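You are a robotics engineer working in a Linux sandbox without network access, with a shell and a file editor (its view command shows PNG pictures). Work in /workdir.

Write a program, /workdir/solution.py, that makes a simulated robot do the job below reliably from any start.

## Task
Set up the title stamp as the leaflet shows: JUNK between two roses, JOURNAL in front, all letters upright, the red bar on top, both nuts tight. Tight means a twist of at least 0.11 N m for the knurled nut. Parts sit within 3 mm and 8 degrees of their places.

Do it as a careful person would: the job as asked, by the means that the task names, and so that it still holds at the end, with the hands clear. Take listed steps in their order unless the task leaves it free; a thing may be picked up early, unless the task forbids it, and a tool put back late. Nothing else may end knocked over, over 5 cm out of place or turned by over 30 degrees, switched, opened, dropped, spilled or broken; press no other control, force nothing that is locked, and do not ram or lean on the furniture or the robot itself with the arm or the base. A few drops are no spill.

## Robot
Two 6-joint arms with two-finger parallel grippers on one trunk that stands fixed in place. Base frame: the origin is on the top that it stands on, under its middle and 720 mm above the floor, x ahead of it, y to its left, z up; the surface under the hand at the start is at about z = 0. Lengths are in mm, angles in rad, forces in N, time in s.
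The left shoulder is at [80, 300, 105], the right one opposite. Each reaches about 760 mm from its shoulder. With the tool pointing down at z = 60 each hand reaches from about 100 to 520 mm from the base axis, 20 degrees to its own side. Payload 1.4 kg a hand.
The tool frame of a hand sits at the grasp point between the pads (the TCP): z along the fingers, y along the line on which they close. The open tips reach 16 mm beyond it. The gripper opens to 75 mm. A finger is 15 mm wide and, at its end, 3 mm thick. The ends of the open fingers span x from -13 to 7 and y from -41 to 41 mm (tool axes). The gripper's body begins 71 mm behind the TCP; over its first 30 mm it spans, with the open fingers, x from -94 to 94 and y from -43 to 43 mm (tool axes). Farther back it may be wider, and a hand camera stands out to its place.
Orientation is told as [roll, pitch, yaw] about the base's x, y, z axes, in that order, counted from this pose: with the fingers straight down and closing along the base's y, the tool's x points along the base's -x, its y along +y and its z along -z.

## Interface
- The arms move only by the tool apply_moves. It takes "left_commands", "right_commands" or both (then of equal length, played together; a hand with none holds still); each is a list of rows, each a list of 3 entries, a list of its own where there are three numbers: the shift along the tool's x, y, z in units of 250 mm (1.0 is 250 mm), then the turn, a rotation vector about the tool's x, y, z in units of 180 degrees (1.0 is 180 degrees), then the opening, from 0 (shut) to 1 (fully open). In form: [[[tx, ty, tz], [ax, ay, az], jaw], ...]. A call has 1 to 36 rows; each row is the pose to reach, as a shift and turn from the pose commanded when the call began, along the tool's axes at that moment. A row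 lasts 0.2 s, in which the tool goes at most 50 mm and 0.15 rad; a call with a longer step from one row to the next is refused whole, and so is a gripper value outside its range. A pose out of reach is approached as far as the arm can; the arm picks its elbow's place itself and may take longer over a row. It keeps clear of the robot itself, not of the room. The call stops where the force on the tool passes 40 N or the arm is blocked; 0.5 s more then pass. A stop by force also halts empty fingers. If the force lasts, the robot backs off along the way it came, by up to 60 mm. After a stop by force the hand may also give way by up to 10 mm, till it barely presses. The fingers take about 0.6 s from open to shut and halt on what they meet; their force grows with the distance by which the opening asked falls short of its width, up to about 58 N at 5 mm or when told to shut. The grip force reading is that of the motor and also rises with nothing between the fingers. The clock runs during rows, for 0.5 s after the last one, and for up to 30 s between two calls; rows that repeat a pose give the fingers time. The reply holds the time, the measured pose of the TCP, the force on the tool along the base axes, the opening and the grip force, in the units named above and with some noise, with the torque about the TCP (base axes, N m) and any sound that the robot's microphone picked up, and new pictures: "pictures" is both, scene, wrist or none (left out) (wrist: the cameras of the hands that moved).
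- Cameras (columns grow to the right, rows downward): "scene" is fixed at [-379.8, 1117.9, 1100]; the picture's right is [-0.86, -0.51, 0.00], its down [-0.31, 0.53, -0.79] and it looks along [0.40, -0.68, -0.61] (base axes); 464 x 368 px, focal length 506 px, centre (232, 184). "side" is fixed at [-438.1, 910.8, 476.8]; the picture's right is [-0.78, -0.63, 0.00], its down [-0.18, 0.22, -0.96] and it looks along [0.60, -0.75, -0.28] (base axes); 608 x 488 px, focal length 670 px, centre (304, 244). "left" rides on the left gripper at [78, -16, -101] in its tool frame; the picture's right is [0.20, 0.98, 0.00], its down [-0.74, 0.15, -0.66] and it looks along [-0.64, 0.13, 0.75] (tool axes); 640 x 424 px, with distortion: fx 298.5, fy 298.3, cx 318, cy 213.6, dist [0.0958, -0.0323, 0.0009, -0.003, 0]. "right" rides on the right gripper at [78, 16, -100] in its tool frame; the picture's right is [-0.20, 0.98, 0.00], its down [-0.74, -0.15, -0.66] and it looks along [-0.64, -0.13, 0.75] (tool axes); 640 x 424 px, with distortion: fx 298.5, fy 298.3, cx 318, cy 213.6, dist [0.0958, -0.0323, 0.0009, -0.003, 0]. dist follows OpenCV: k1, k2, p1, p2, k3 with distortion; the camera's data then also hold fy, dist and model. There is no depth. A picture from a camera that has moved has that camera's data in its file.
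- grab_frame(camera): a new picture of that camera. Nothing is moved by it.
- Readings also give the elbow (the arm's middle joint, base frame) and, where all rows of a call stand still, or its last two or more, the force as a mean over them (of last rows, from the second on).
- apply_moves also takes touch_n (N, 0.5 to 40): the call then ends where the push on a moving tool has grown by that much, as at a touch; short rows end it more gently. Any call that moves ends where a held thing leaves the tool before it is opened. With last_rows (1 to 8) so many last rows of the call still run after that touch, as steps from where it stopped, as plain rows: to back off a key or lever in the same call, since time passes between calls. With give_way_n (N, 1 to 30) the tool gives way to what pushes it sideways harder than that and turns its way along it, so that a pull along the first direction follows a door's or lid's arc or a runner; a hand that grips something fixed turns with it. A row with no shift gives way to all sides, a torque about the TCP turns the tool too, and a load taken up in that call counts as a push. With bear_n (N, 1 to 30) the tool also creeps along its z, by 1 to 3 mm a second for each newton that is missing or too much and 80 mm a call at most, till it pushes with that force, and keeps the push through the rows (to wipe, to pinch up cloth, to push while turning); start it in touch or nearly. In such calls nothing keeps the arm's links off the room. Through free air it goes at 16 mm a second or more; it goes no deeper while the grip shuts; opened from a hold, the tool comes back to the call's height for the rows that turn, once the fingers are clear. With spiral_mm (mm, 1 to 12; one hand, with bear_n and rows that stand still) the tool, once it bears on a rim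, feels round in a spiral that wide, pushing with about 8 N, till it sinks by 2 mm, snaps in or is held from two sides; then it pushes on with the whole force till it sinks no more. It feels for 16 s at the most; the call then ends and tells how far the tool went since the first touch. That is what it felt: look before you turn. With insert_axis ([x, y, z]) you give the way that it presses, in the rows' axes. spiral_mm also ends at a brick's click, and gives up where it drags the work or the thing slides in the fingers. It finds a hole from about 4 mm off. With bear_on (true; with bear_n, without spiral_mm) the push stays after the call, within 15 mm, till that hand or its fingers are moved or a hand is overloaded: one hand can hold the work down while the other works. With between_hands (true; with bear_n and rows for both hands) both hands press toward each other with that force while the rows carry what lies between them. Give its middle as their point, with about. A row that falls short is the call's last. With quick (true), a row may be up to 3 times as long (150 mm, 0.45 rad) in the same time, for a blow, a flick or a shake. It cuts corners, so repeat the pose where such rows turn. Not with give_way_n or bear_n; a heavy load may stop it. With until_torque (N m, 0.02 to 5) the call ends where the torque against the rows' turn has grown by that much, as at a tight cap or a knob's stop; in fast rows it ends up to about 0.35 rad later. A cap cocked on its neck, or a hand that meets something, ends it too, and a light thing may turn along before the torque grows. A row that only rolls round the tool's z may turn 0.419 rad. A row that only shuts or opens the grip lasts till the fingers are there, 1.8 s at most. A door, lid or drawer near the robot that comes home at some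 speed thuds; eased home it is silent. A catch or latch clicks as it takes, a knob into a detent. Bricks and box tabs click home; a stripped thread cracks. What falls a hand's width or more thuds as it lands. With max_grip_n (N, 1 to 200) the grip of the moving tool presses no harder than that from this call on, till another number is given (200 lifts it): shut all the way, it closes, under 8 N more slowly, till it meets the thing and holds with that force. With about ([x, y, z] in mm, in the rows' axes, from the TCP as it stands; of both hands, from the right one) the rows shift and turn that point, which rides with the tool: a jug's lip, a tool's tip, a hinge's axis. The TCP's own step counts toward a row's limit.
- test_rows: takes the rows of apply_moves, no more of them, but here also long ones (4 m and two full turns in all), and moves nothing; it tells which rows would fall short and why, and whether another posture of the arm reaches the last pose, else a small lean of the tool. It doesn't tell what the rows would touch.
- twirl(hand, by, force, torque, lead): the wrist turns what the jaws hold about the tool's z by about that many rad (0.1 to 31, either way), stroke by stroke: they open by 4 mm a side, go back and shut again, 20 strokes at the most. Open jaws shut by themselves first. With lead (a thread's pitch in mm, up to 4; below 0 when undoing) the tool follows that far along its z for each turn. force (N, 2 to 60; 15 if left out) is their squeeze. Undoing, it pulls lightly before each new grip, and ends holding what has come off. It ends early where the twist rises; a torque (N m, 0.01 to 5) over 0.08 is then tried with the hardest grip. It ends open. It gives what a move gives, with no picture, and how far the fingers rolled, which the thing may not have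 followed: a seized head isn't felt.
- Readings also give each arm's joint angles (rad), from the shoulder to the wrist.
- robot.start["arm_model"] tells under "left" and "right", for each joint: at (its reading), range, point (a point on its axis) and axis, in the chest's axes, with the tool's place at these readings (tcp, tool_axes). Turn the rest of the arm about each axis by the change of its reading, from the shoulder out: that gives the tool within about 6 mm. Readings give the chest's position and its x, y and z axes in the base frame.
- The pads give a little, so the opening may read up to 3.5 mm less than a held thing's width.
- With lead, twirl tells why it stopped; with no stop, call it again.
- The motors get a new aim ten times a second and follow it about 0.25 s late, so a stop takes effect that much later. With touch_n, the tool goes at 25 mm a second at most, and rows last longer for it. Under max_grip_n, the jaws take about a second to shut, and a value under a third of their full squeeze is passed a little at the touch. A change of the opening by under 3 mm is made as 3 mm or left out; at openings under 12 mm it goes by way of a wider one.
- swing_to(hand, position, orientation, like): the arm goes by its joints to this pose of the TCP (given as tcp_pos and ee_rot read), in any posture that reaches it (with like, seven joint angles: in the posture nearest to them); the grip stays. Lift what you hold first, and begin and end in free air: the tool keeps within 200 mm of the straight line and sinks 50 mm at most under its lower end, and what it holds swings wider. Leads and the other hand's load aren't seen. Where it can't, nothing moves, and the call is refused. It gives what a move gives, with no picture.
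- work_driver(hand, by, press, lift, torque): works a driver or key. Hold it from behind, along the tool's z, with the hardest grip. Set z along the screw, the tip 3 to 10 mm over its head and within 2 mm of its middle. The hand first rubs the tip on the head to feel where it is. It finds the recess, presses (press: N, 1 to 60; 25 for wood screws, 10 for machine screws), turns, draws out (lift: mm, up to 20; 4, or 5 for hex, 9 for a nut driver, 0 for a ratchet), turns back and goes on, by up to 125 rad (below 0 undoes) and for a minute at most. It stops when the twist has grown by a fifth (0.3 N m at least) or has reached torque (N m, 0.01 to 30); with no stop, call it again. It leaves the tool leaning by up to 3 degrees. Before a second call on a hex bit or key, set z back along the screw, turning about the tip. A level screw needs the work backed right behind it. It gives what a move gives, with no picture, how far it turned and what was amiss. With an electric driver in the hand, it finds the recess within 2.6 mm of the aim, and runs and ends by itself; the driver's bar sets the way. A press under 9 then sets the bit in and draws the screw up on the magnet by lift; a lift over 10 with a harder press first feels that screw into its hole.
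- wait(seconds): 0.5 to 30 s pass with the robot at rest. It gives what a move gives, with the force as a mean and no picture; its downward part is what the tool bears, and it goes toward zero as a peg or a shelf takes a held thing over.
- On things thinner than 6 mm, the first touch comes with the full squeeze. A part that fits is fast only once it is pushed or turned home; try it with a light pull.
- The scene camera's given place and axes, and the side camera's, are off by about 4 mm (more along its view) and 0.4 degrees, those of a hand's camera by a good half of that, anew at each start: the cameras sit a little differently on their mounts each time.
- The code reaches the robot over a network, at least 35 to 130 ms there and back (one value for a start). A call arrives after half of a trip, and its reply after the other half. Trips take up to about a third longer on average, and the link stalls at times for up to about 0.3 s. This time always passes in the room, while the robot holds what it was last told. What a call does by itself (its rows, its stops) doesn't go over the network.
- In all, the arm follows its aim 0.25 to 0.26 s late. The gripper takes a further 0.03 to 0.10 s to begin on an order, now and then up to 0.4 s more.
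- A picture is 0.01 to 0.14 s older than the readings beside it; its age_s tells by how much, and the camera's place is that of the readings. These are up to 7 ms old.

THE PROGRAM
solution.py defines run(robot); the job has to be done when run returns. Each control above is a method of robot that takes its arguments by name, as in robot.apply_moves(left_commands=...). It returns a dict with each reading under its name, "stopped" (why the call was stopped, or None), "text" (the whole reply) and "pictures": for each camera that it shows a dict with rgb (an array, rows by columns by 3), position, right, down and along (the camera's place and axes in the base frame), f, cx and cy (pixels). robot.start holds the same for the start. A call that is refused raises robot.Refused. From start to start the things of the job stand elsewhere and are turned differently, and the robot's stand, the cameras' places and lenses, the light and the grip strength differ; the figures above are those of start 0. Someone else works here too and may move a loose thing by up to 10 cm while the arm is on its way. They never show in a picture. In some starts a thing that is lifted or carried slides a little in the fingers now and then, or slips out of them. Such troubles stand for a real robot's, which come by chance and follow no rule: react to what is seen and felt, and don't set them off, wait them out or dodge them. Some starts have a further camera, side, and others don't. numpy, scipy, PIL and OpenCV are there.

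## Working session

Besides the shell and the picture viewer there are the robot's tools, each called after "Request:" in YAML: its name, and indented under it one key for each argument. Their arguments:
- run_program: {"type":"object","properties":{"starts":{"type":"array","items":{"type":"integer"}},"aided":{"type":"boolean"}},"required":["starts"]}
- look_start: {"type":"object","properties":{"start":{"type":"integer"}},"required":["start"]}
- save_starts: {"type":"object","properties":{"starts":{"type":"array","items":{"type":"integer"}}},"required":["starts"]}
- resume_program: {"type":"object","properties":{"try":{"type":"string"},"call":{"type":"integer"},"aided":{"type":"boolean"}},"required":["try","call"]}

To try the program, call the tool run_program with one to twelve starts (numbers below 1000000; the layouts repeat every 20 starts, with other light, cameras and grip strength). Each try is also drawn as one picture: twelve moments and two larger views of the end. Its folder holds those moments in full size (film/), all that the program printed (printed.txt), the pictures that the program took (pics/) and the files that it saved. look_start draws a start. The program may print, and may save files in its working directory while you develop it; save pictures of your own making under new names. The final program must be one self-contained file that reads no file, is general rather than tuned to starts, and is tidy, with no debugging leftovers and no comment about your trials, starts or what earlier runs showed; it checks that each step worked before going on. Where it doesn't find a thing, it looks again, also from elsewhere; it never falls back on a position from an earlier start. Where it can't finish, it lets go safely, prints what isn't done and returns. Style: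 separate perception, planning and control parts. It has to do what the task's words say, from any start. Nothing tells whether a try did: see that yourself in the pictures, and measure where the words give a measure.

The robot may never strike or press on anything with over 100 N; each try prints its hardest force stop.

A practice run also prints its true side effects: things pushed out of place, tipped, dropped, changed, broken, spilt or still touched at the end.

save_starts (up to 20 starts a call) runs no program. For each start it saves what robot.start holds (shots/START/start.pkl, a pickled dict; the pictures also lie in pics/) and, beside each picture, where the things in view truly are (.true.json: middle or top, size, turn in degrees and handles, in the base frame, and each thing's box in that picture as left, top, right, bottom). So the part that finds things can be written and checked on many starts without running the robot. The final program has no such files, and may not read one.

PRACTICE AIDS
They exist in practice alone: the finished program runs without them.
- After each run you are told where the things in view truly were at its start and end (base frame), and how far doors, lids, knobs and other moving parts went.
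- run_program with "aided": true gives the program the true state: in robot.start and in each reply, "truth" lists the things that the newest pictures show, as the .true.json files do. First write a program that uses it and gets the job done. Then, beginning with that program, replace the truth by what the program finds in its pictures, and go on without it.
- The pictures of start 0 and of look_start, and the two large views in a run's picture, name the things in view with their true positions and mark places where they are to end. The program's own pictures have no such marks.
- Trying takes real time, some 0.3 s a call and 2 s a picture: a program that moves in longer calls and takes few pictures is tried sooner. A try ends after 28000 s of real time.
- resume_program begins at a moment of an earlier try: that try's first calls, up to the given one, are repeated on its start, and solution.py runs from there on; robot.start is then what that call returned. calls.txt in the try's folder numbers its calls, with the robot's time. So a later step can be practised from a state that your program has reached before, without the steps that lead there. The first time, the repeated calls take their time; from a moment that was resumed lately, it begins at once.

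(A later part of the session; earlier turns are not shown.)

View /tmp/a.png

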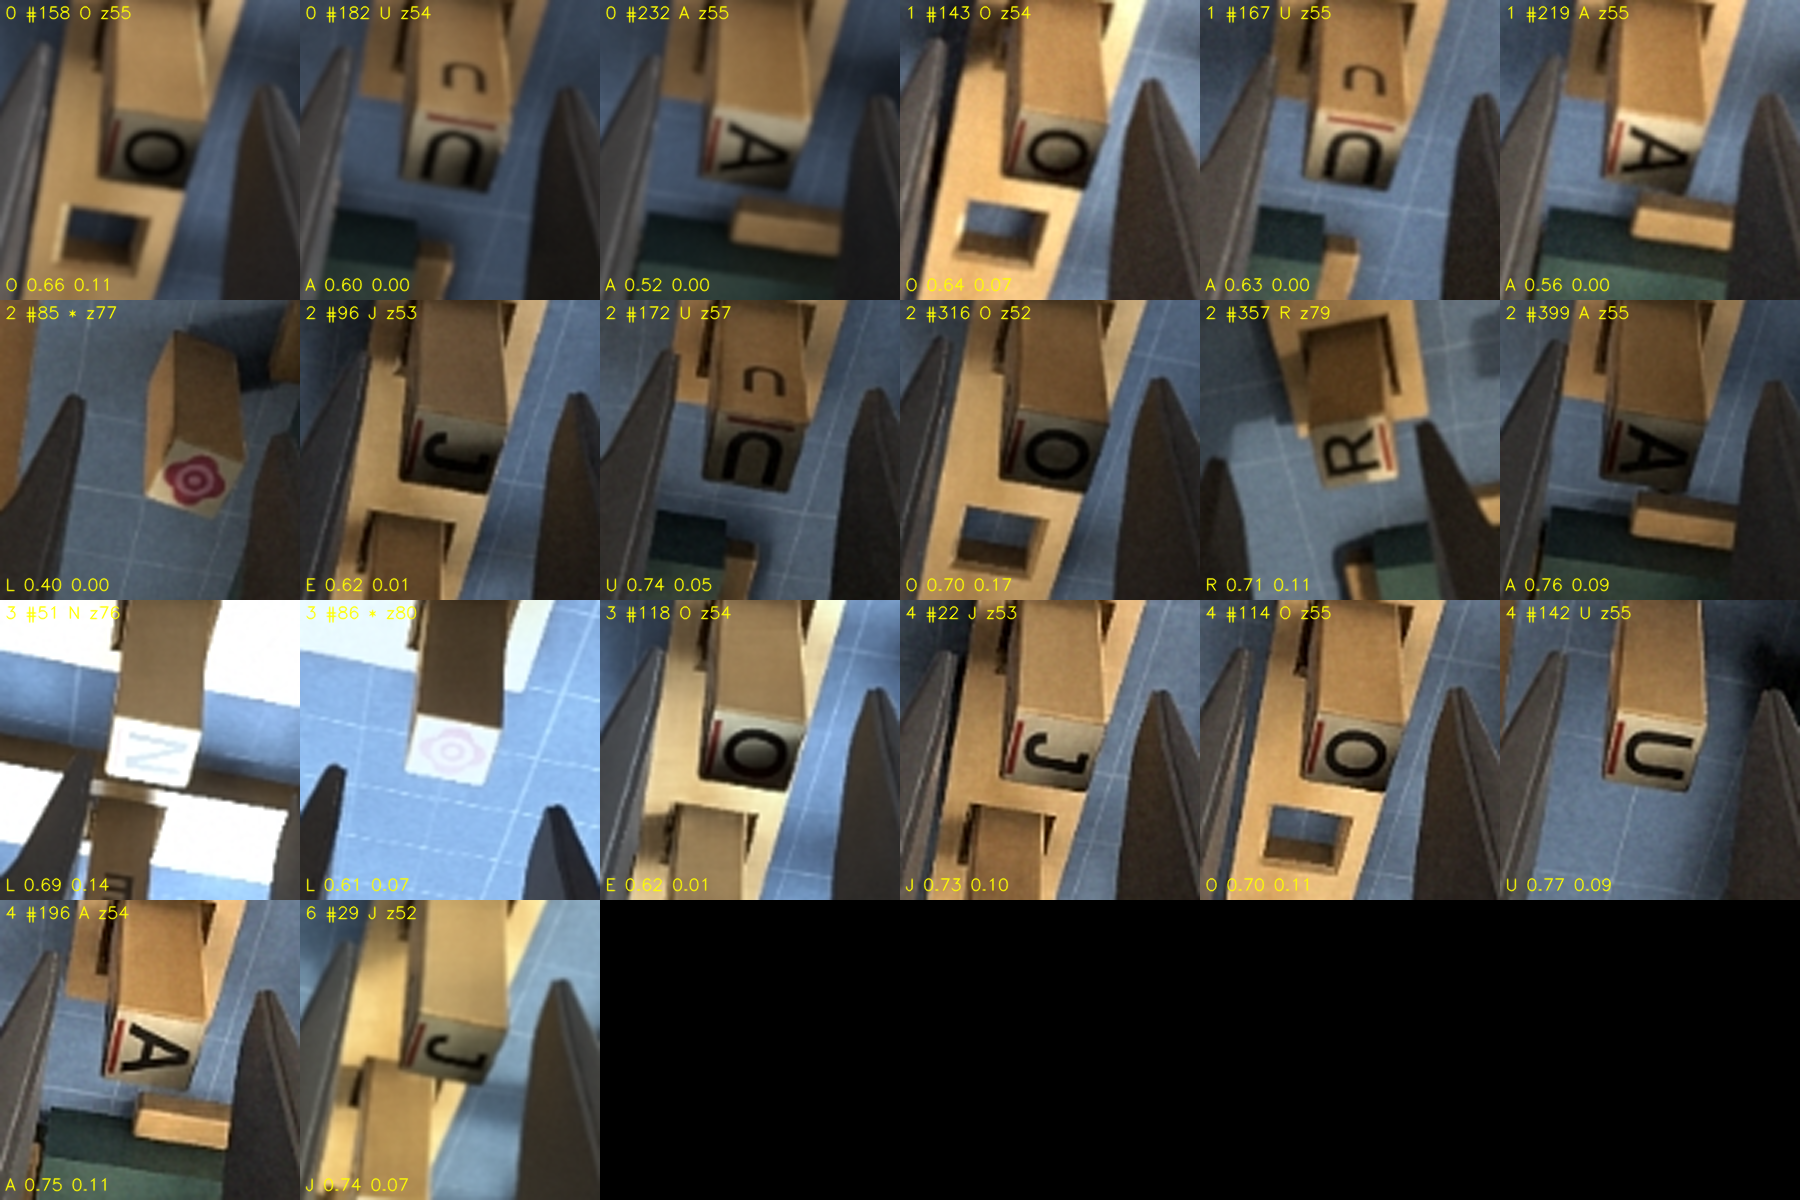

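```bash
cd /workdir; wc -l src/*.py dev/*; cat src/a_head.py src/b_geom.py
```

```text
    50 src/a_head.py
   156 src/b_geom.py
   220 src/c_edges.py
   197 src/d_kit.py
    21 src/e_hand.py
   142 src/f_labels.py
   217 src/g_things.py
    57 src/m_scene.py
   210 src/n_plan.py
   160 src/p_arm.py
   215 src/q_skills.py
    93 src/z_run.py
   106 dev/ba.py
     5 dev/build.sh
    25 dev/cam.py
    70 dev/dbg.py
    51 dev/kin.py
    32 dev/lib0.py
    33 dev/lib1.py
    51 dev/load.py
    14 dev/mont.py
  2125 total
"""Sets up the title stamp: thirteen stamps, the pressure bar and two knurled nuts.

The motors' readings are too rough for this work, so every wrist picture is fitted to a drawing
of the kit. That gives the hand's true pose in the kit frame, whose origin lies under the
holder's middle, with x away from the robot, y along the rows to the left and z up.
Lengths are in mm, angles in rad, and poses are 4 x 4 matrices.
"""
import copy
import functools
import itertools

import cv2
import numpy as np
from scipy import ndimage
from scipy.spatial.transform import Rotation

# ======================================================================================
# The kit and the hand
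# ======================================================================================

MAT_Z = 6.0
MAT_X, MAT_Y = (-95.0, 165.0), (-390.0, 390.0)
GRID_X, GRID_Y = np.arange(-84.9, 160, 20), np.arange(-379.9, 381, 20)
HOLDER_HALF, HOLDER_Z = (38.0, 95.0), 22.0
POCKET_HALF, PITCH, ROW_X = 8.4, 19.0, 21.0
STUD_Y, SHOULDER_R, SHOULDER_Z, THREAD_R, STUD_Z = 82.0, 6.5, 48.0, 3.0, 64.5
RACK_HALF, RACK_Z = (14.0, 90.0), 15.0
RACKS = [(x, y) for x in (-25.0, 35.0) for y in (220.0, -220.0)]
SLOTS = [(x, y + step) for x, y in RACKS for step in (-75, -25, 25, 75)]
STAMP_HALF, STAMP_LENGTH = 7.0, 42.0
LABEL_Z = MAT_Z + STAMP_LENGTH
BAR_HALF, BAR_THICK, BAR_HOLE_R, BAR_RESTING_Z = (17.0, 95.0), 5.0, 3.4, 19.0
KNOB_R, NECK_R, KNOB_Z = 11.0, 7.0, (14.0, 29.0)        # heights above the bar's top
NUT_R, NUT_HOLE_R, NUT_HEIGHT, KNURL_HEIGHT = 12.0, 2.75, 11.0, 8.0
PILOT, LEAD = 5.0, 1.0      # how far a nut slides onto its stud before the thread takes; the thread's pitch
BAR_SEATED_Z = SHOULDER_Z + BAR_THICK
# The cleats round the holder and the bar's stands: middle, half sizes and top.
BLOCKS = ([(x, y, (4, 15), 17) for x in (43, -43) for y in (73, -73)] + [(0, y, (20, 4), 17) for y in (100, -100)]
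          + [(110, y, (14, 4), 14) for y in (50, -50)])

BACK_ROW, FRONT_ROW = "*JUNK*", "JOURNAL"      # from the left; * is a rose
POCKETS = [(glyph, x, ((len(row) - 1) / 2 - i) * PITCH)
           for row, x in ((BACK_ROW, ROW_X), (FRONT_ROW, -ROW_X)) for i, glyph in enumerate(row)]

SIDES = {"left": 1, "right": -1}
FULL_OPENING = 75.0
# A finger in the tool frame: its side toward the camera, and at each z its far side and thickness.
FINGER_NEAR = 6.5
FINGER = [(16.0, -5.0, 3.0), (10.0, -10.0, 4.0), (-12.0, -30.0, 7.8), (-48.0, -63.0, 23.0), (-62.0, -75.0, 30.0)]

# ======================================================================================
# Geometry
# ======================================================================================

TOOL_DOWN = np.diag([-1.0, 1.0, -1.0])


def rotation(vector):
    return cv2.Rodrigues(np.array(vector, float))[0]


def turn_of(matrix):
    return Rotation.from_matrix(matrix[:3, :3]).as_rotvec()


def pose(place=(0, 0, 0), axes=None):
    result = np.eye(4)
    result[:3, 3] = place
    if axes is not None:
        result[:3, :3] = axes
    return result


def turned(vector):
    return pose(axes=rotation(vector))


def level_pose(x, y, z, yaw=0.0):
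    return pose((x, y, z), rotation((0, 0, yaw)))


def inverse(matrix):
    return np.linalg.inv(matrix)


def carry(matrix, points):
    return np.asarray(points, float) @ matrix[:3, :3].T + matrix[:3, 3]


def nudged(matrix, twist):
    """The pose shifted by twist[:3] and turned about its own origin by twist[3:] (outer axes)."""
    return pose(matrix[:3, 3] + twist[:3], rotation(twist[3:]) @ matrix[:3, :3])


def raised(matrix, height):
    return pose((0, 0, height)) @ matrix


def tool_pose(x, y, z, yaw=0.0, lean=0.0):
    """The hand pointing down, its camera looking along `yaw`, with the fingertips leant that way."""
    return pose((x, y, z), rotation((0, 0, yaw)) @ rotation((0, -lean, 0)) @ TOOL_DOWN)


def twist_to(start, goal):
    return np.r_[goal[:3, 3] - start[:3, 3], turn_of(goal[:3, :3] @ start[:3, :3].T)]


def yaw_of(matrix):
    return np.arctan2(matrix[1, 0] - matrix[0, 1], matrix[0, 0] + matrix[1, 1])


def tilt_of(matrix):
    return np.arccos(min(1.0, abs(matrix[2, 2])))


def wrapped(angle, period=2 * np.pi):
    return (angle + period / 2) % period - period / 2


def spread(shift, turn_degrees):
    """Covariance of a twist from its standard deviations."""
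    return np.diag(np.r_[np.ones(3) * shift, np.radians(np.ones(3) * turn_degrees)] ** 2)


class Box:
    """A solid block: the pose of its middle and its half sizes."""

    def __init__(self, middle, half):
        self.middle, self.half = middle, np.array(half, float)
        reach = np.abs(middle[:3, :3]) @ self.half
        self.low, self.high = middle[:3, 3] - reach, middle[:3, 3] + reach
        self.top = self.high[2]

    @classmethod
    def standing(cls, x, y, half, top, bottom=0.0):
        return cls(pose((x, y, (top + bottom) / 2)), (*half, (top - bottom) / 2))

    def hides(self, eye, points):
        """Which of the points lie behind the block as seen from the eye."""
        local = inverse(self.middle)
        start = carry(local, eye)
        rays = carry(local, points) - start + 1e-9
        one, other = (-self.half - start) / rays, (self.half - start) / rays
        enter, leave = np.minimum(one, other).max(-1), np.maximum(one, other).min(-1)
        return (enter < leave) & (leave > 0) & ((1 - enter) * np.linalg.norm(rays, axis=-1) > 1.0)

    def distance(self, points):
        """How far the points lie outside the block; negative inside."""
        beyond = np.abs(carry(inverse(self.middle), points)) - self.half
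        return np.linalg.norm(np.maximum(beyond, 0), axis=-1) + np.minimum(beyond.max(-1), 0)

    def points(self, spacing=6.0):
        """A grid of points that fills the block."""
        steps = [np.linspace(-half, half, int(2 * half / spacing) + 2) for half in self.half]
        return carry(self.middle, list(itertools.product(*steps)))


class Kinematics:
    """Forward and inverse kinematics of one arm, from the model that the robot gives."""

    def __init__(self, start, side):
        model = start["arm_model"][side]
        self.joints = [i for i, axis in enumerate(model["axis"]) if np.linalg.norm(axis) > 0.5]
        chest = pose(start["chest position"], np.transpose(start["chest axes"]))
        self.rest = np.array(model["at"])[self.joints]
        self.limits = np.array(model["range"])[self.joints]
        self.points = carry(chest, np.array(model["point"])[self.joints])
        axes = np.array(model["axis"])[self.joints] @ chest[:3, :3].T
        self.axes = axes / np.linalg.norm(axes, axis=1, keepdims=True)
        tool_axes = Rotation.from_matrix(np.transpose(model["tool_axes"])).as_matrix()
        self.tool = chest @ pose(model["tcp"], tool_axes)

    def chain(self, angles):
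        """The tool's pose, and each joint's axis and a point on it."""
        link, axes, points = np.eye(4), [], []
        for axis, point, angle in zip(self.axes, self.points, angles - self.rest):
            axes.append(link[:3, :3] @ axis)
            points.append(carry(link, point))
            turn = rotation(axis * angle)
            link = link @ pose(point - turn @ point, turn)
        return link @ self.tool, np.array(axes), np.array(points)

    def forward(self, angles):
        return self.chain(angles)[0]

    def solve(self, goal):
        """Joint angles for a pose, whatever their limits; None if the arm is too short."""
        bearing = np.arctan2(*(goal[:2, 3] - self.points[0, :2])[::-1])
        angles = self.rest.copy()
        angles[0] = bearing * self.axes[0, 2]
        angles[5] = wrapped(yaw_of(goal[:3, :3] @ TOOL_DOWN) - bearing) * np.sign(self.axes[5, 2])
        weight = np.array([1, 1, 1, 200, 200, 200.0])
        for _ in range(25):
            tool, axes, points = self.chain(angles)
            error = twist_to(tool, goal) * weight
            if np.linalg.norm(error) < 0.02:
                return angles
            jacobian = np.c_[np.cross(axes, tool[:3, 3] - points), axes].T * weight[:, None]
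            step = np.linalg.solve(jacobian.T @ jacobian + np.eye(6), jacobian.T @ error)
            angles = angles + step * min(1.0, 0.4 / np.abs(step).max())
        return None

    def margin(self, angles):
        return min((angles - self.limits[:, 0]).min(), (self.limits[:, 1] - angles).min())
```

```bash
cd /workdir; cat src/c_edges.py src/d_kit.py src/e_hand.py
```

```text
# ======================================================================================
# Perception: pictures and edge fitting
# ======================================================================================

# Kinds of edge, named after what lies inside: how the logarithms of red, green and blue change on
# the way out. A line is a light stroke on the mat; a crease may go either way.
LINE, CREASE, DARK, GREEN, WOOD, PALE, RED, BLUE = range(8)
EDGE_COLOUR = np.array([[0, 0, 0], [0, 0, 0], [.33, .34, .33], [0, -1, 1], [-.5, 0, .5],
                        [-.2, -.3, -.5], [-.5, .5, 0], [.5, 0, -.5]], np.float32)


def sample(image, pixels):
    """Bilinear samples of an image at an array of pixel positions."""
    count = pixels.size // 2
    grid = np.zeros((count // 512 + 1, 512, 2), np.float32)
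    grid.reshape(-1, 2)[:count] = pixels.reshape(-1, 2)
    values = cv2.remap(image, grid, None, cv2.INTER_LINEAR, borderMode=cv2.BORDER_REPLICATE)
    return values.reshape((-1,) + image.shape[2:])[:count].reshape(pixels.shape[:-1] + image.shape[2:])


class View:
    """One picture of a wrist camera. `read` is its pose by the motors, `camera` that in the kit frame."""

    def __init__(self, picture, side, reply):
        self.side, self.opening = side, reply[side + "_width"]
        self.angles = np.array(reply[side + "_joint angles"])
        self.image = picture["rgb"].astype(np.float32) / 255
        self.focal = np.array([picture["f"], picture.get("fy", picture["f"])])
        self.centre = np.array([picture["cx"], picture["cy"]])
        self.distortion = np.array(picture.get("dist", np.zeros(5)), float)
        axes = np.transpose([picture["right"], picture["down"], picture["along"]])
        self.read = pose(picture["position"], Rotation.from_matrix(axes).as_matrix())
        self.camera = self.read
        self.free = np.ones(self.image.shape[:2], np.uint8)
        self.fitted = False

    def pixels(self, points):
        """Pixel positions of points given in the camera's frame."""
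        depth = np.maximum(points[..., 2], 1.0)
        x, y = points[..., 0] / depth, points[..., 1] / depth
        k1, k2, p1, p2, k3 = self.distortion
        r2 = np.minimum(x * x + y * y, 2.2)
        gain = 1 + r2 * (k1 + r2 * (k2 + r2 * k3))
        bent = np.stack([x * gain + 2 * p1 * x * y + p2 * (r2 + 2 * x * x),
                         y * gain + 2 * p2 * x * y + p1 * (r2 + 2 * y * y)], -1)
        return bent * self.focal + self.centre

    def project(self, points):
        return self.pixels(carry(inverse(self.camera), points))

    def mask_hand(self, mount):
        """Marks the pixels that the hand itself covers; mount is the camera's pose in the tool frame."""
        self.free[:] = 1
        self.free[335:] = 0
        for sign in (1, -1):
            for upper, lower in zip(FINGER, FINGER[1:]):
                corners = [(x, sign * (self.opening / 2 + y), z) for z, far, thick in (upper, lower)
                           for x, y in ((FINGER_NEAR, 0), (FINGER_NEAR, thick), (far, 0), (far, thick / 2))]
                outline = np.round(self.pixels(carry(inverse(mount), corners))).astype(np.int32)
                cv2.fillConvexPoly(self.free, cv2.convexHull(outline), 0)
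        self.free = cv2.erode(self.free, np.ones((5, 5)), borderValue=0)

    def shows(self, pixels):
        return sample(self.free, pixels) > 0

    def sees(self, points, obstacles=()):
        """Which points of the kit frame are in plain sight."""
        points = np.asarray(points, float)
        seen = self.shows(self.project(points))
        for box in obstacles:
            seen &= ~box.hides(self.camera[:3, 3], points)
        return seen


def edge_line(start, end, outward, kind, piece=8.0, trim=1.5):
    """A straight edge as rows of: middle, half span, outward direction, kind."""
    start, end = np.array(start, float), np.array(end, float)
    length = np.linalg.norm(end - start)
    count = max(1, round((length - 2 * trim) / piece))
    along, half = (end - start) / length, (length - 2 * trim) / count / 2
    return [[*(start + along * (trim + (2 * i + 1) * half)), *(along * half), *outward, kind]
            for i in range(count)]


def edge_rectangle(x, y, z, half, kind, piece=8.0, trim=1.5):
    rows, (a, b) = [], half
    for sign in (1, -1):
        rows += edge_line((x + sign * a, y - b, z), (x + sign * a, y + b, z), (sign, 0, 0), kind, piece, trim)
        rows += edge_line((x - a, y + sign * b, z), (x + a, y + sign * b, z), (0, sign, 0), kind, piece, trim)
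    return rows


def edge_circle(x, y, z, radius, kind, count=16):
    angles = np.arange(count) * 2 * np.pi / count
    return [[x + radius * c, y + radius * s, z, -0.12 * radius * s, 0.12 * radius * c, 0, c, s, 0, kind]
            for c, s in zip(np.cos(angles), np.sin(angles))]


def moved_edges(edges, place):
    axes = place[:3, :3].T
    return np.c_[carry(place, edges[:, :3]), edges[:, 3:6] @ axes, edges[:, 6:9] @ axes, edges[:, 9]]


def facing(edges, eye):
    """Which edges belong to a side that is turned to the eye."""
    return ((eye - edges[:, :3]) * edges[:, 6:9]).sum(1) > 0


def slab_edges(top, depth, eye):
    """The edges of a flat part, from the outline of its top: toward the eye, the side shows too."""
    top = np.array(top)
    near = facing(top, eye)
    foot = top[near] - np.r_[0, 0, depth, np.zeros(7)]
    top[near, 9] = CREASE
    return np.r_[top, foot]


def trace_edges(view, to_camera, edges, reach):
    """Searches across each edge: its pixel, its normal, and the offsets and strengths of candidates."""
    middle, ahead, behind, outside = (view.pixels(carry(to_camera, edges[:, :3] + extra))
                                      for extra in (0, edges[:, 3:6], -edges[:, 3:6], 0.5 * edges[:, 6:9]))
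    along = (ahead - behind) / 2
    normal = along[:, ::-1] * (-1, 1) / (np.linalg.norm(along, axis=1, keepdims=True) + 1e-9)
    normal *= np.where(((outside - middle) * normal).sum(1) < 0, -1, 1)[:, None]
    step = 0.5
    offsets = np.arange(-reach - 3, reach + 3.01, step)
    strip = (middle[:, None, None] + offsets[:, None, None] * normal[:, None, None]
             + np.linspace(-0.9, 0.9, 9)[:, None] * along[:, None, None])
    profile = sample(view.image, strip).mean(2)
    level = ndimage.gaussian_filter1d(profile.mean(2), 2.0 / step, axis=1) + 0.06
    kinds = edges[:, 9].astype(int)
    grey = profile.mean(2)
    ridge = 4 * (-ndimage.gaussian_filter1d(grey, 1.0 / step, axis=1, order=2) / step
                 - np.abs(ndimage.gaussian_filter1d(grey, 2.0 / step, axis=1, order=1))) / step
    slope = np.sqrt((ndimage.gaussian_filter1d(profile, 0.7 / step, axis=1, order=1) ** 2).mean(2)) / step
    score = np.where(kinds[:, None] == LINE, ridge, slope)
    tint = np.einsum("nmc,nc->nm", np.log(profile + 0.04), EDGE_COLOUR[kinds])
    change = ndimage.gaussian_filter1d(tint, 1.0 / step, axis=1, order=1)[:, 1:-1] / step
    plausible = np.where(kinds[:, None] <= CREASE, 1, np.clip(change / 0.015, 0, 1))
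    left, peak, right = score[:, :-2], score[:, 1:-1], score[:, 2:]
    found = (peak > left) & (peak >= right) & (peak > 0) & (np.abs(offsets[1:-1]) <= reach)
    found &= view.shows(strip[:, 1:-1, 4])
    strength = np.where(found, plausible * peak / level[:, 1:-1], 0)
    place = offsets[1:-1] + 0.5 * step * (left - right) / np.minimum(left - 2 * peak + right, -1e-9)
    best = np.argsort(-strength, axis=1)[:, :2 + int(reach / 8)]
    strength, place = np.take_along_axis(strength, best, 1), np.take_along_axis(place, best, 1)
    strength = strength ** 2 / (strength ** 2 + 0.03 ** 2 + 0.3 * strength[:, :1] ** 2)
    return middle, normal, np.where(strength > 0, place, 0), strength


class EdgeFit:
    """Finds the parameters at which a model's edges lie on those of a picture.

    to_camera maps the parameters, which are zero at first and have the covariance `prior`,
    to the model's pose in the camera's frame. `support` tells how well the edges were met.
    """
    CLUTTER = 0.08

    def __init__(self, view, edges, to_camera, prior):
        self.view, self.to_camera, self.prior = view, to_camera, prior
        self.values, self.covariance = np.zeros(len(prior)), prior
        self.support, self.count, self.score = 0.0, 0, -np.inf
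        reach = None
        for _ in range(3):
            self.edges = edges[view.shows(view.pixels(carry(to_camera(self.values), edges[:, :3])))]
            if len(self.edges) < 4:
                return
            reach = self._improve(reach)
            if reach <= 3:
                break
            reach = max(3.0, reach / 4)

    def _improve(self, reach):
        base, points = self.to_camera(self.values), self.edges[:, :3]
        steps = 1e-3 * np.sqrt(np.diag(self.prior))
        here = self.view.pixels(carry(base, points))
        motion = np.stack([self.view.pixels(carry(self.to_camera(self.values + d), points)) - here
                           for d in np.diag(steps)], -1) / steps
        first = reach is None
        if first:
            wander = np.sqrt(np.einsum("nai,ij,naj->na", motion, self.prior, motion).max(1))
            reach = float(np.clip(3 * np.median(wander), 4, 48))
        _, normal, places, strengths = trace_edges(self.view, base, self.edges, reach)
        jacobian = np.einsum("na,nai->ni", normal, motion)
        blur = max(0.8, reach / 9) if first else max(0.8, reach / 4)
        guesses = np.zeros((1, len(steps)))
        if first:
            guesses = self._guesses(jacobian, places, strengths, reach, blur)
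        information = np.linalg.inv(self.prior)
        for sigma in np.r_[np.geomspace(blur, max(0.5, blur / 3), 9), [max(0.5, blur / 3)] * 2]:
            misses = (guesses @ jacobian.T)[:, :, None] - places
            match = strengths * np.exp(-0.5 * (misses / sigma) ** 2)
            total = match.sum(2)
            weights = match / (total + self.CLUTTER)[:, :, None] * np.sqrt(strengths) / sigma ** 2
            normal_matrix = (jacobian.T * weights.sum(2)[:, None]) @ jacobian + information
            pull = (weights * places).sum(2) @ jacobian - information @ self.values
            ends = guesses + self.values
            scores = np.log1p(total / self.CLUTTER).sum(1) - 0.5 * ((ends @ information) * ends).sum(1)
            guesses = np.linalg.solve(normal_matrix, pull[:, :, None])[:, :, 0]
        best = scores.argmax()
        self.values = self.values + guesses[best]
        self.covariance = np.linalg.inv(normal_matrix[best])
        self.met = total[best] > 0.2
        self.support, self.count, self.score = self.met.mean(), int(self.met.sum()), scores[best]
        return reach

    def _guesses(self, jacobian, places, strengths, reach, blur):
        """The most promising of many draws from the prior."""
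        offsets = np.arange(-reach, reach + 0.1, 0.5)
        bumps = strengths[:, None] * np.exp(-0.5 * ((offsets[:, None] - places[:, None]) / (1.3 * blur)) ** 2)
        table = np.pad(np.log1p(bumps.max(2) / (3 * self.CLUTTER)), ((0, 0), (1, 1))).astype(np.float32)
        draws = np.random.default_rng(0).standard_normal((int(250 * reach), len(self.prior)))
        draws[0] = 0
        guesses = draws @ np.linalg.cholesky(self.prior).T
        some = np.arange(0, len(table), 1 + len(table) // 350)
        columns = np.clip((guesses @ jacobian[some].T + reach) * 2 + 1.5, 0, table.shape[1] - 1).astype(int)
        scores = table[some, columns].sum(1) - 0.25 * (draws ** 2).sum(1)
        return guesses[np.argsort(-scores)[:int(6 + reach)]]


# ======================================================================================
# Perception: where the camera is
# ======================================================================================

def fixed_boxes():
    boxes = [Box.standing(0, 0, HOLDER_HALF, HOLDER_Z)]
    boxes += [Box.standing(x, y, RACK_HALF, RACK_Z) for x, y in RACKS]
    for y in (STUD_Y, -STUD_Y):
        boxes += [Box.standing(0, y, (SHOULDER_R,) * 2, SHOULDER_Z), Box.standing(0, y, (THREAD_R,) * 2, STUD_Z)]
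    return boxes


def grid_edges():
    rows = []
    for x, y in itertools.product(GRID_X, GRID_Y):
        if x + 20 < MAT_X[1]:
            rows += edge_line((x, y, MAT_Z), (x + 20, y, MAT_Z), (0, 1, 0), LINE, 20)
        if y + 20 < MAT_Y[1]:
            rows += edge_line((x, y, MAT_Z), (x, y + 20, MAT_Z), (1, 0, 0), LINE, 20)
    return np.array(rows)


FIXED_BOXES, GRID_EDGES = fixed_boxes(), grid_edges()


class Holder:
    """It has a little play between its cleats."""

    def __init__(self):
        self.pose = np.eye(4)

    @staticmethod
    def edges(eye):
        outline = np.array(edge_rectangle(0, 0, HOLDER_Z, HOLDER_HALF, GREEN, 6))
        outline[facing(outline, eye), 9] = CREASE
        pockets = [edge_rectangle(x, y, HOLDER_Z, (POCKET_HALF,) * 2, DARK, 6, 2) for _, x, y in POCKETS]
        return np.concatenate([outline] + pockets)


def kit_edges(view, holder, obstacles, with_grid=True):
    """The edges of the mat, the holder and the racks that the view should show."""
    eye = view.camera[:3, 3]
    parts = [edge_rectangle(np.mean(MAT_X), 0, MAT_Z, (np.ptp(MAT_X) / 2, MAT_Y[1]), BLUE, 14)]
    parts.append(moved_edges(holder.edges(eye), holder.pose))
    parts += [slab_edges(edge_rectangle(x, y, RACK_Z, RACK_HALF, WOOD), RACK_Z - MAT_Z, eye) for x, y in RACKS]
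    edges = np.concatenate(parts + [GRID_EDGES] * with_grid)
    edges = edges[np.linalg.norm(edges[:, :3] - eye, axis=1) < 2.0 * eye[2]]
    edges = edges[view.sees(edges[:, :3])]
    seen = np.ones(len(edges), bool)
    for end in (1, -1):
        seen &= view.sees(edges[:, :3] + end * edges[:, 3:6], FIXED_BOXES + list(obstacles))
    return edges[seen]


def fit_camera(view, prior, holder, obstacles, with_grid=True):
    """Moves view.camera, known to within the covariance `prior`, to where the picture was taken."""
    start = view.camera
    fit = EdgeFit(view, kit_edges(view, holder, obstacles, with_grid), lambda x: inverse(nudged(start, x)), prior)
    view.camera = nudged(start, fit.values)
    return fit


def colour_tints(image):
    """How blue and how green each pixel is, whatever its brightness."""
    red, green, blue = np.moveaxis(image + 0.03, -1, 0)
    return np.stack([(blue - red) / (blue + red), 2 * (2 * green - red - blue) / (red + green + blue)], -1)


def find_kit(view):
    """Rough poses of the kit in the frame of the readings, by its colours; the best comes first."""
    cell, half = 2.5, 120
    centre = view.read[:2, 3] + 140 * view.read[:2, 2] / np.linalg.norm(view.read[:2, 2])
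    steps = np.arange(-half, half + 1) * cell
    ground = np.stack(np.broadcast_arrays(centre[0] + steps[:, None], centre[1] + steps, 14.0), -1)
    pixels = view.pixels(carry(inverse(view.read), ground))
    valid = view.shows(pixels) & (np.linalg.norm(ground - view.read[:3, 3], axis=-1) < 1.8 * view.read[2, 3])
    tints = colour_tints(sample(cv2.GaussianBlur(view.image, (0, 0), 1.2), pixels))
    tints = np.clip(tints - np.median(tints[valid], 0), -0.5, 0.5)
    tints = ((tints - tints[valid].mean(0)) * valid[..., None]).astype(np.float32)
    found = []
    across = np.arange(-half - 100, half + 101) * cell, np.arange(-half - 200, half + 201) * cell
    for yaw in np.radians(np.arange(-24, 25, 3)):
        x = np.abs(np.cos(yaw) * across[0][:, None] + np.sin(yaw) * across[1] - np.mean(MAT_X))
        y = np.abs(np.cos(yaw) * across[1] - np.sin(yaw) * across[0][:, None])
        along = np.cos(yaw) * across[0][:, None] + np.sin(yaw) * across[1]
        drawing = np.zeros(x.shape + (2,), np.float32) + np.float32((-0.3, 0))
        drawing[(x < np.ptp(MAT_X) / 2) & (y < MAT_Y[1])] = (0.3, 0)
        drawing[(np.abs(along) < HOLDER_HALF[0]) & (y < HOLDER_HALF[1])] = (0.05, 0.6)
        for rack_x, rack_y in RACKS:
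            drawing[(np.abs(along - rack_x) < RACK_HALF[0]) & (np.abs(y - abs(rack_y)) < RACK_HALF[1])] = (-0.3, 0)
        _, score, _, (column, row) = cv2.minMaxLoc(cv2.matchTemplate(drawing, tints, cv2.TM_CCORR))
        place = centre - cell * np.array([row - 100, column - 200])
        found.append((score, level_pose(*place, 0, yaw)))
    return [kit for _, kit in sorted(found, key=lambda entry: -entry[0])]


class Tracker:
    """Kalman filter for how one arm's readings differ from the truth.

    Its state: the kit's pose, each joint's offset and how that changes with the joint's angle,
    the camera's offset on its mount, and each joint's play, which is forgotten as the joint moves.
    """
    KIT, OFFSET, SLOPE, MOUNT, PLAY = (slice(6 * i, 6 * i + 6) for i in range(5))
    PLAY_SPREAD = np.radians([0.2, 0.15, 0.15, 0.2, 0.2, 0.3])

    def __init__(self, kinematics, kit):
        self.kinematics, self.kit = kinematics, kit
        self.angles = self.middle = kinematics.rest
        self.state = np.zeros(30)
        self.covariance = np.diag(np.r_[np.diag(spread((25, 25, 3), (0.3, 0.3, 4))), np.radians([1.5] * 6) ** 2,
                                        [0.008 ** 2] * 6, np.diag(spread(2.5, 0.3)), self.PLAY_SPREAD ** 2])

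    def correct(self, read, angles, state=None):
        """The true pose, in the kit frame, of something on the hand with this pose by the readings."""
        state = self.state if state is None else state
        error = state[self.OFFSET] + state[self.SLOPE] * (angles - self.middle) + state[self.PLAY]
        bend = self.kinematics.forward(angles + error) @ inverse(self.kinematics.forward(angles))
        return inverse(nudged(self.kit, state[self.KIT])) @ bend @ read

    def camera(self, read, angles, state=None):
        state = self.state if state is None else state
        return self.correct(read, angles, state) @ nudged(np.eye(4), state[self.MOUNT])

    def readings_for(self, camera, nominal):
        """The joint readings at which the camera has this pose, and their margin to the limits."""
        state = self.state
        tool = nudged(self.kit, state[self.KIT]) @ camera @ inverse(nominal @ nudged(np.eye(4), state[self.MOUNT]))
        angles = self.kinematics.solve(tool)
        if angles is None:
            return None, -1.0
        angles = angles - state[self.OFFSET] - state[self.SLOPE] * (angles - self.middle) - state[self.PLAY]
        return angles, self.kinematics.margin(angles)

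    def _linearised(self, read, angles):
        guess = self.camera(read, angles)
        columns = [twist_to(guess, self.camera(read, angles, self.state + d)) for d in 1e-4 * np.eye(30)]
        return guess, np.transpose(columns) / 1e-4

    def predict(self, read, angles):
        """The camera's likely pose at these readings, and its covariance."""
        keep = np.ones(30)
        keep[self.PLAY] = 0.8 * np.exp(-np.abs(angles - self.angles) / 0.03)
        self.state, self.angles = self.state * keep, angles
        self.covariance = self.covariance * np.outer(keep, keep)
        self.covariance[self.PLAY, self.PLAY] += np.diag((1 - keep[self.PLAY] ** 2) * self.PLAY_SPREAD ** 2)
        guess, jacobian = self._linearised(read, angles)
        return guess, jacobian @ self.covariance @ jacobian.T

    def learn(self, read, angles, camera, noise):
        before = self.state
        for _ in range(2):
            guess, jacobian = self._linearised(read, angles)
            gain = self.covariance @ jacobian.T @ np.linalg.inv(jacobian @ self.covariance @ jacobian.T + noise)
            self.state = before + gain @ (twist_to(guess, camera) + jacobian @ (self.state - before))
        self.covariance = self.covariance - gain @ jacobian @ self.covariance
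        self.covariance = (self.covariance + self.covariance.T) / 2


def lock_on(view, kinematics):
    """A tracker from a first view of the holder, or None if the kit isn't found in it."""
    best = None
    for kit in find_kit(view)[:3]:
        view.camera = inverse(kit) @ view.read
        lever = np.eye(6)
        lever[:3, 3:] = np.cross(np.eye(3), view.camera[:3, :3] @ (0, 0.3, -1) * view.camera[2, 3]).T
        fit = fit_camera(view, lever @ spread((4, 4, 7), (2.5, 2.5, 1.5)) @ lever.T, Holder(), [], with_grid=False)
        if fit.count and (best is None or fit.score > best[0].score):
            best = fit, kit, view.camera
    if best is None:
        return None
    fit, kit, view.camera = best
    pockets = fit.met[fit.edges[:, 9] == DARK]
    if fit.support < 0.6 or pockets.sum() < 30 or pockets.mean() < 0.7:
        return None
    fit = fit_camera(view, spread(2, 0.6), Holder(), [])
    tracker = Tracker(kinematics, kit)
    angles = view.angles[kinematics.joints]
    tracker.predict(view.read, angles)
    tracker.learn(view.read, angles, view.camera, 4 * fit.covariance + spread(0.1, 0.03))
    view.fitted = True
    return tracker


def locate(view, tracker, holder, obstacles):
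    """Sets view.camera from the readings and the picture; view.fitted tells if the picture helped."""
    angles = view.angles[tracker.kinematics.joints]
    guess, covariance = tracker.predict(view.read, angles)
    view.camera = guess
    fit = fit_camera(view, 2 * covariance + spread(0.5, 0.15), holder, obstacles)
    view.fitted = fit.count >= 30 and fit.support >= 0.35
    if view.fitted:
        tracker.learn(view.read, angles, view.camera, 4 * fit.covariance + spread(0.1, 0.03))
    else:
        view.camera = guess
    return fit


def finger_edges(opening):
    """The outlines of the two open fingers in the tool frame."""
    rows = []
    for sign in (1, -1):
        def point(x, y, z):
            return x, sign * (opening / 2 + y), z
        rows += edge_line(point(6.3, 3.4, 13), point(6.3, 7.5, -10), (0, sign, 0), CREASE, 4, 0)
        rows += edge_line(point(6.5, 10.2, -18), point(6.5, 22.8, -48), (0, sign, 0), CREASE, 5, 0)
        rows += edge_line(point(-13.5, 0, 6), point(-57.3, 2.9, -42), (0, -sign, 0), CREASE, 6, 0)
        rows += edge_line(point(7.0, 0.7, 14.7), point(7.0, 1.9, 14.7), (0, 0, 1), CREASE, 0.4, 0)
    return np.array(rows)


def measure_mount(view, nominal):
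    """How the camera is off its nominal place on the hand, from the open fingers; None if unclear."""
    view.free[:] = 1
    fit = EdgeFit(view, finger_edges(view.opening), lambda x: inverse(nominal @ nudged(np.eye(4), x)),
                  spread((2, 2, 3.5), 0.25))
    return fit.values if fit.support > 0.75 else None
```

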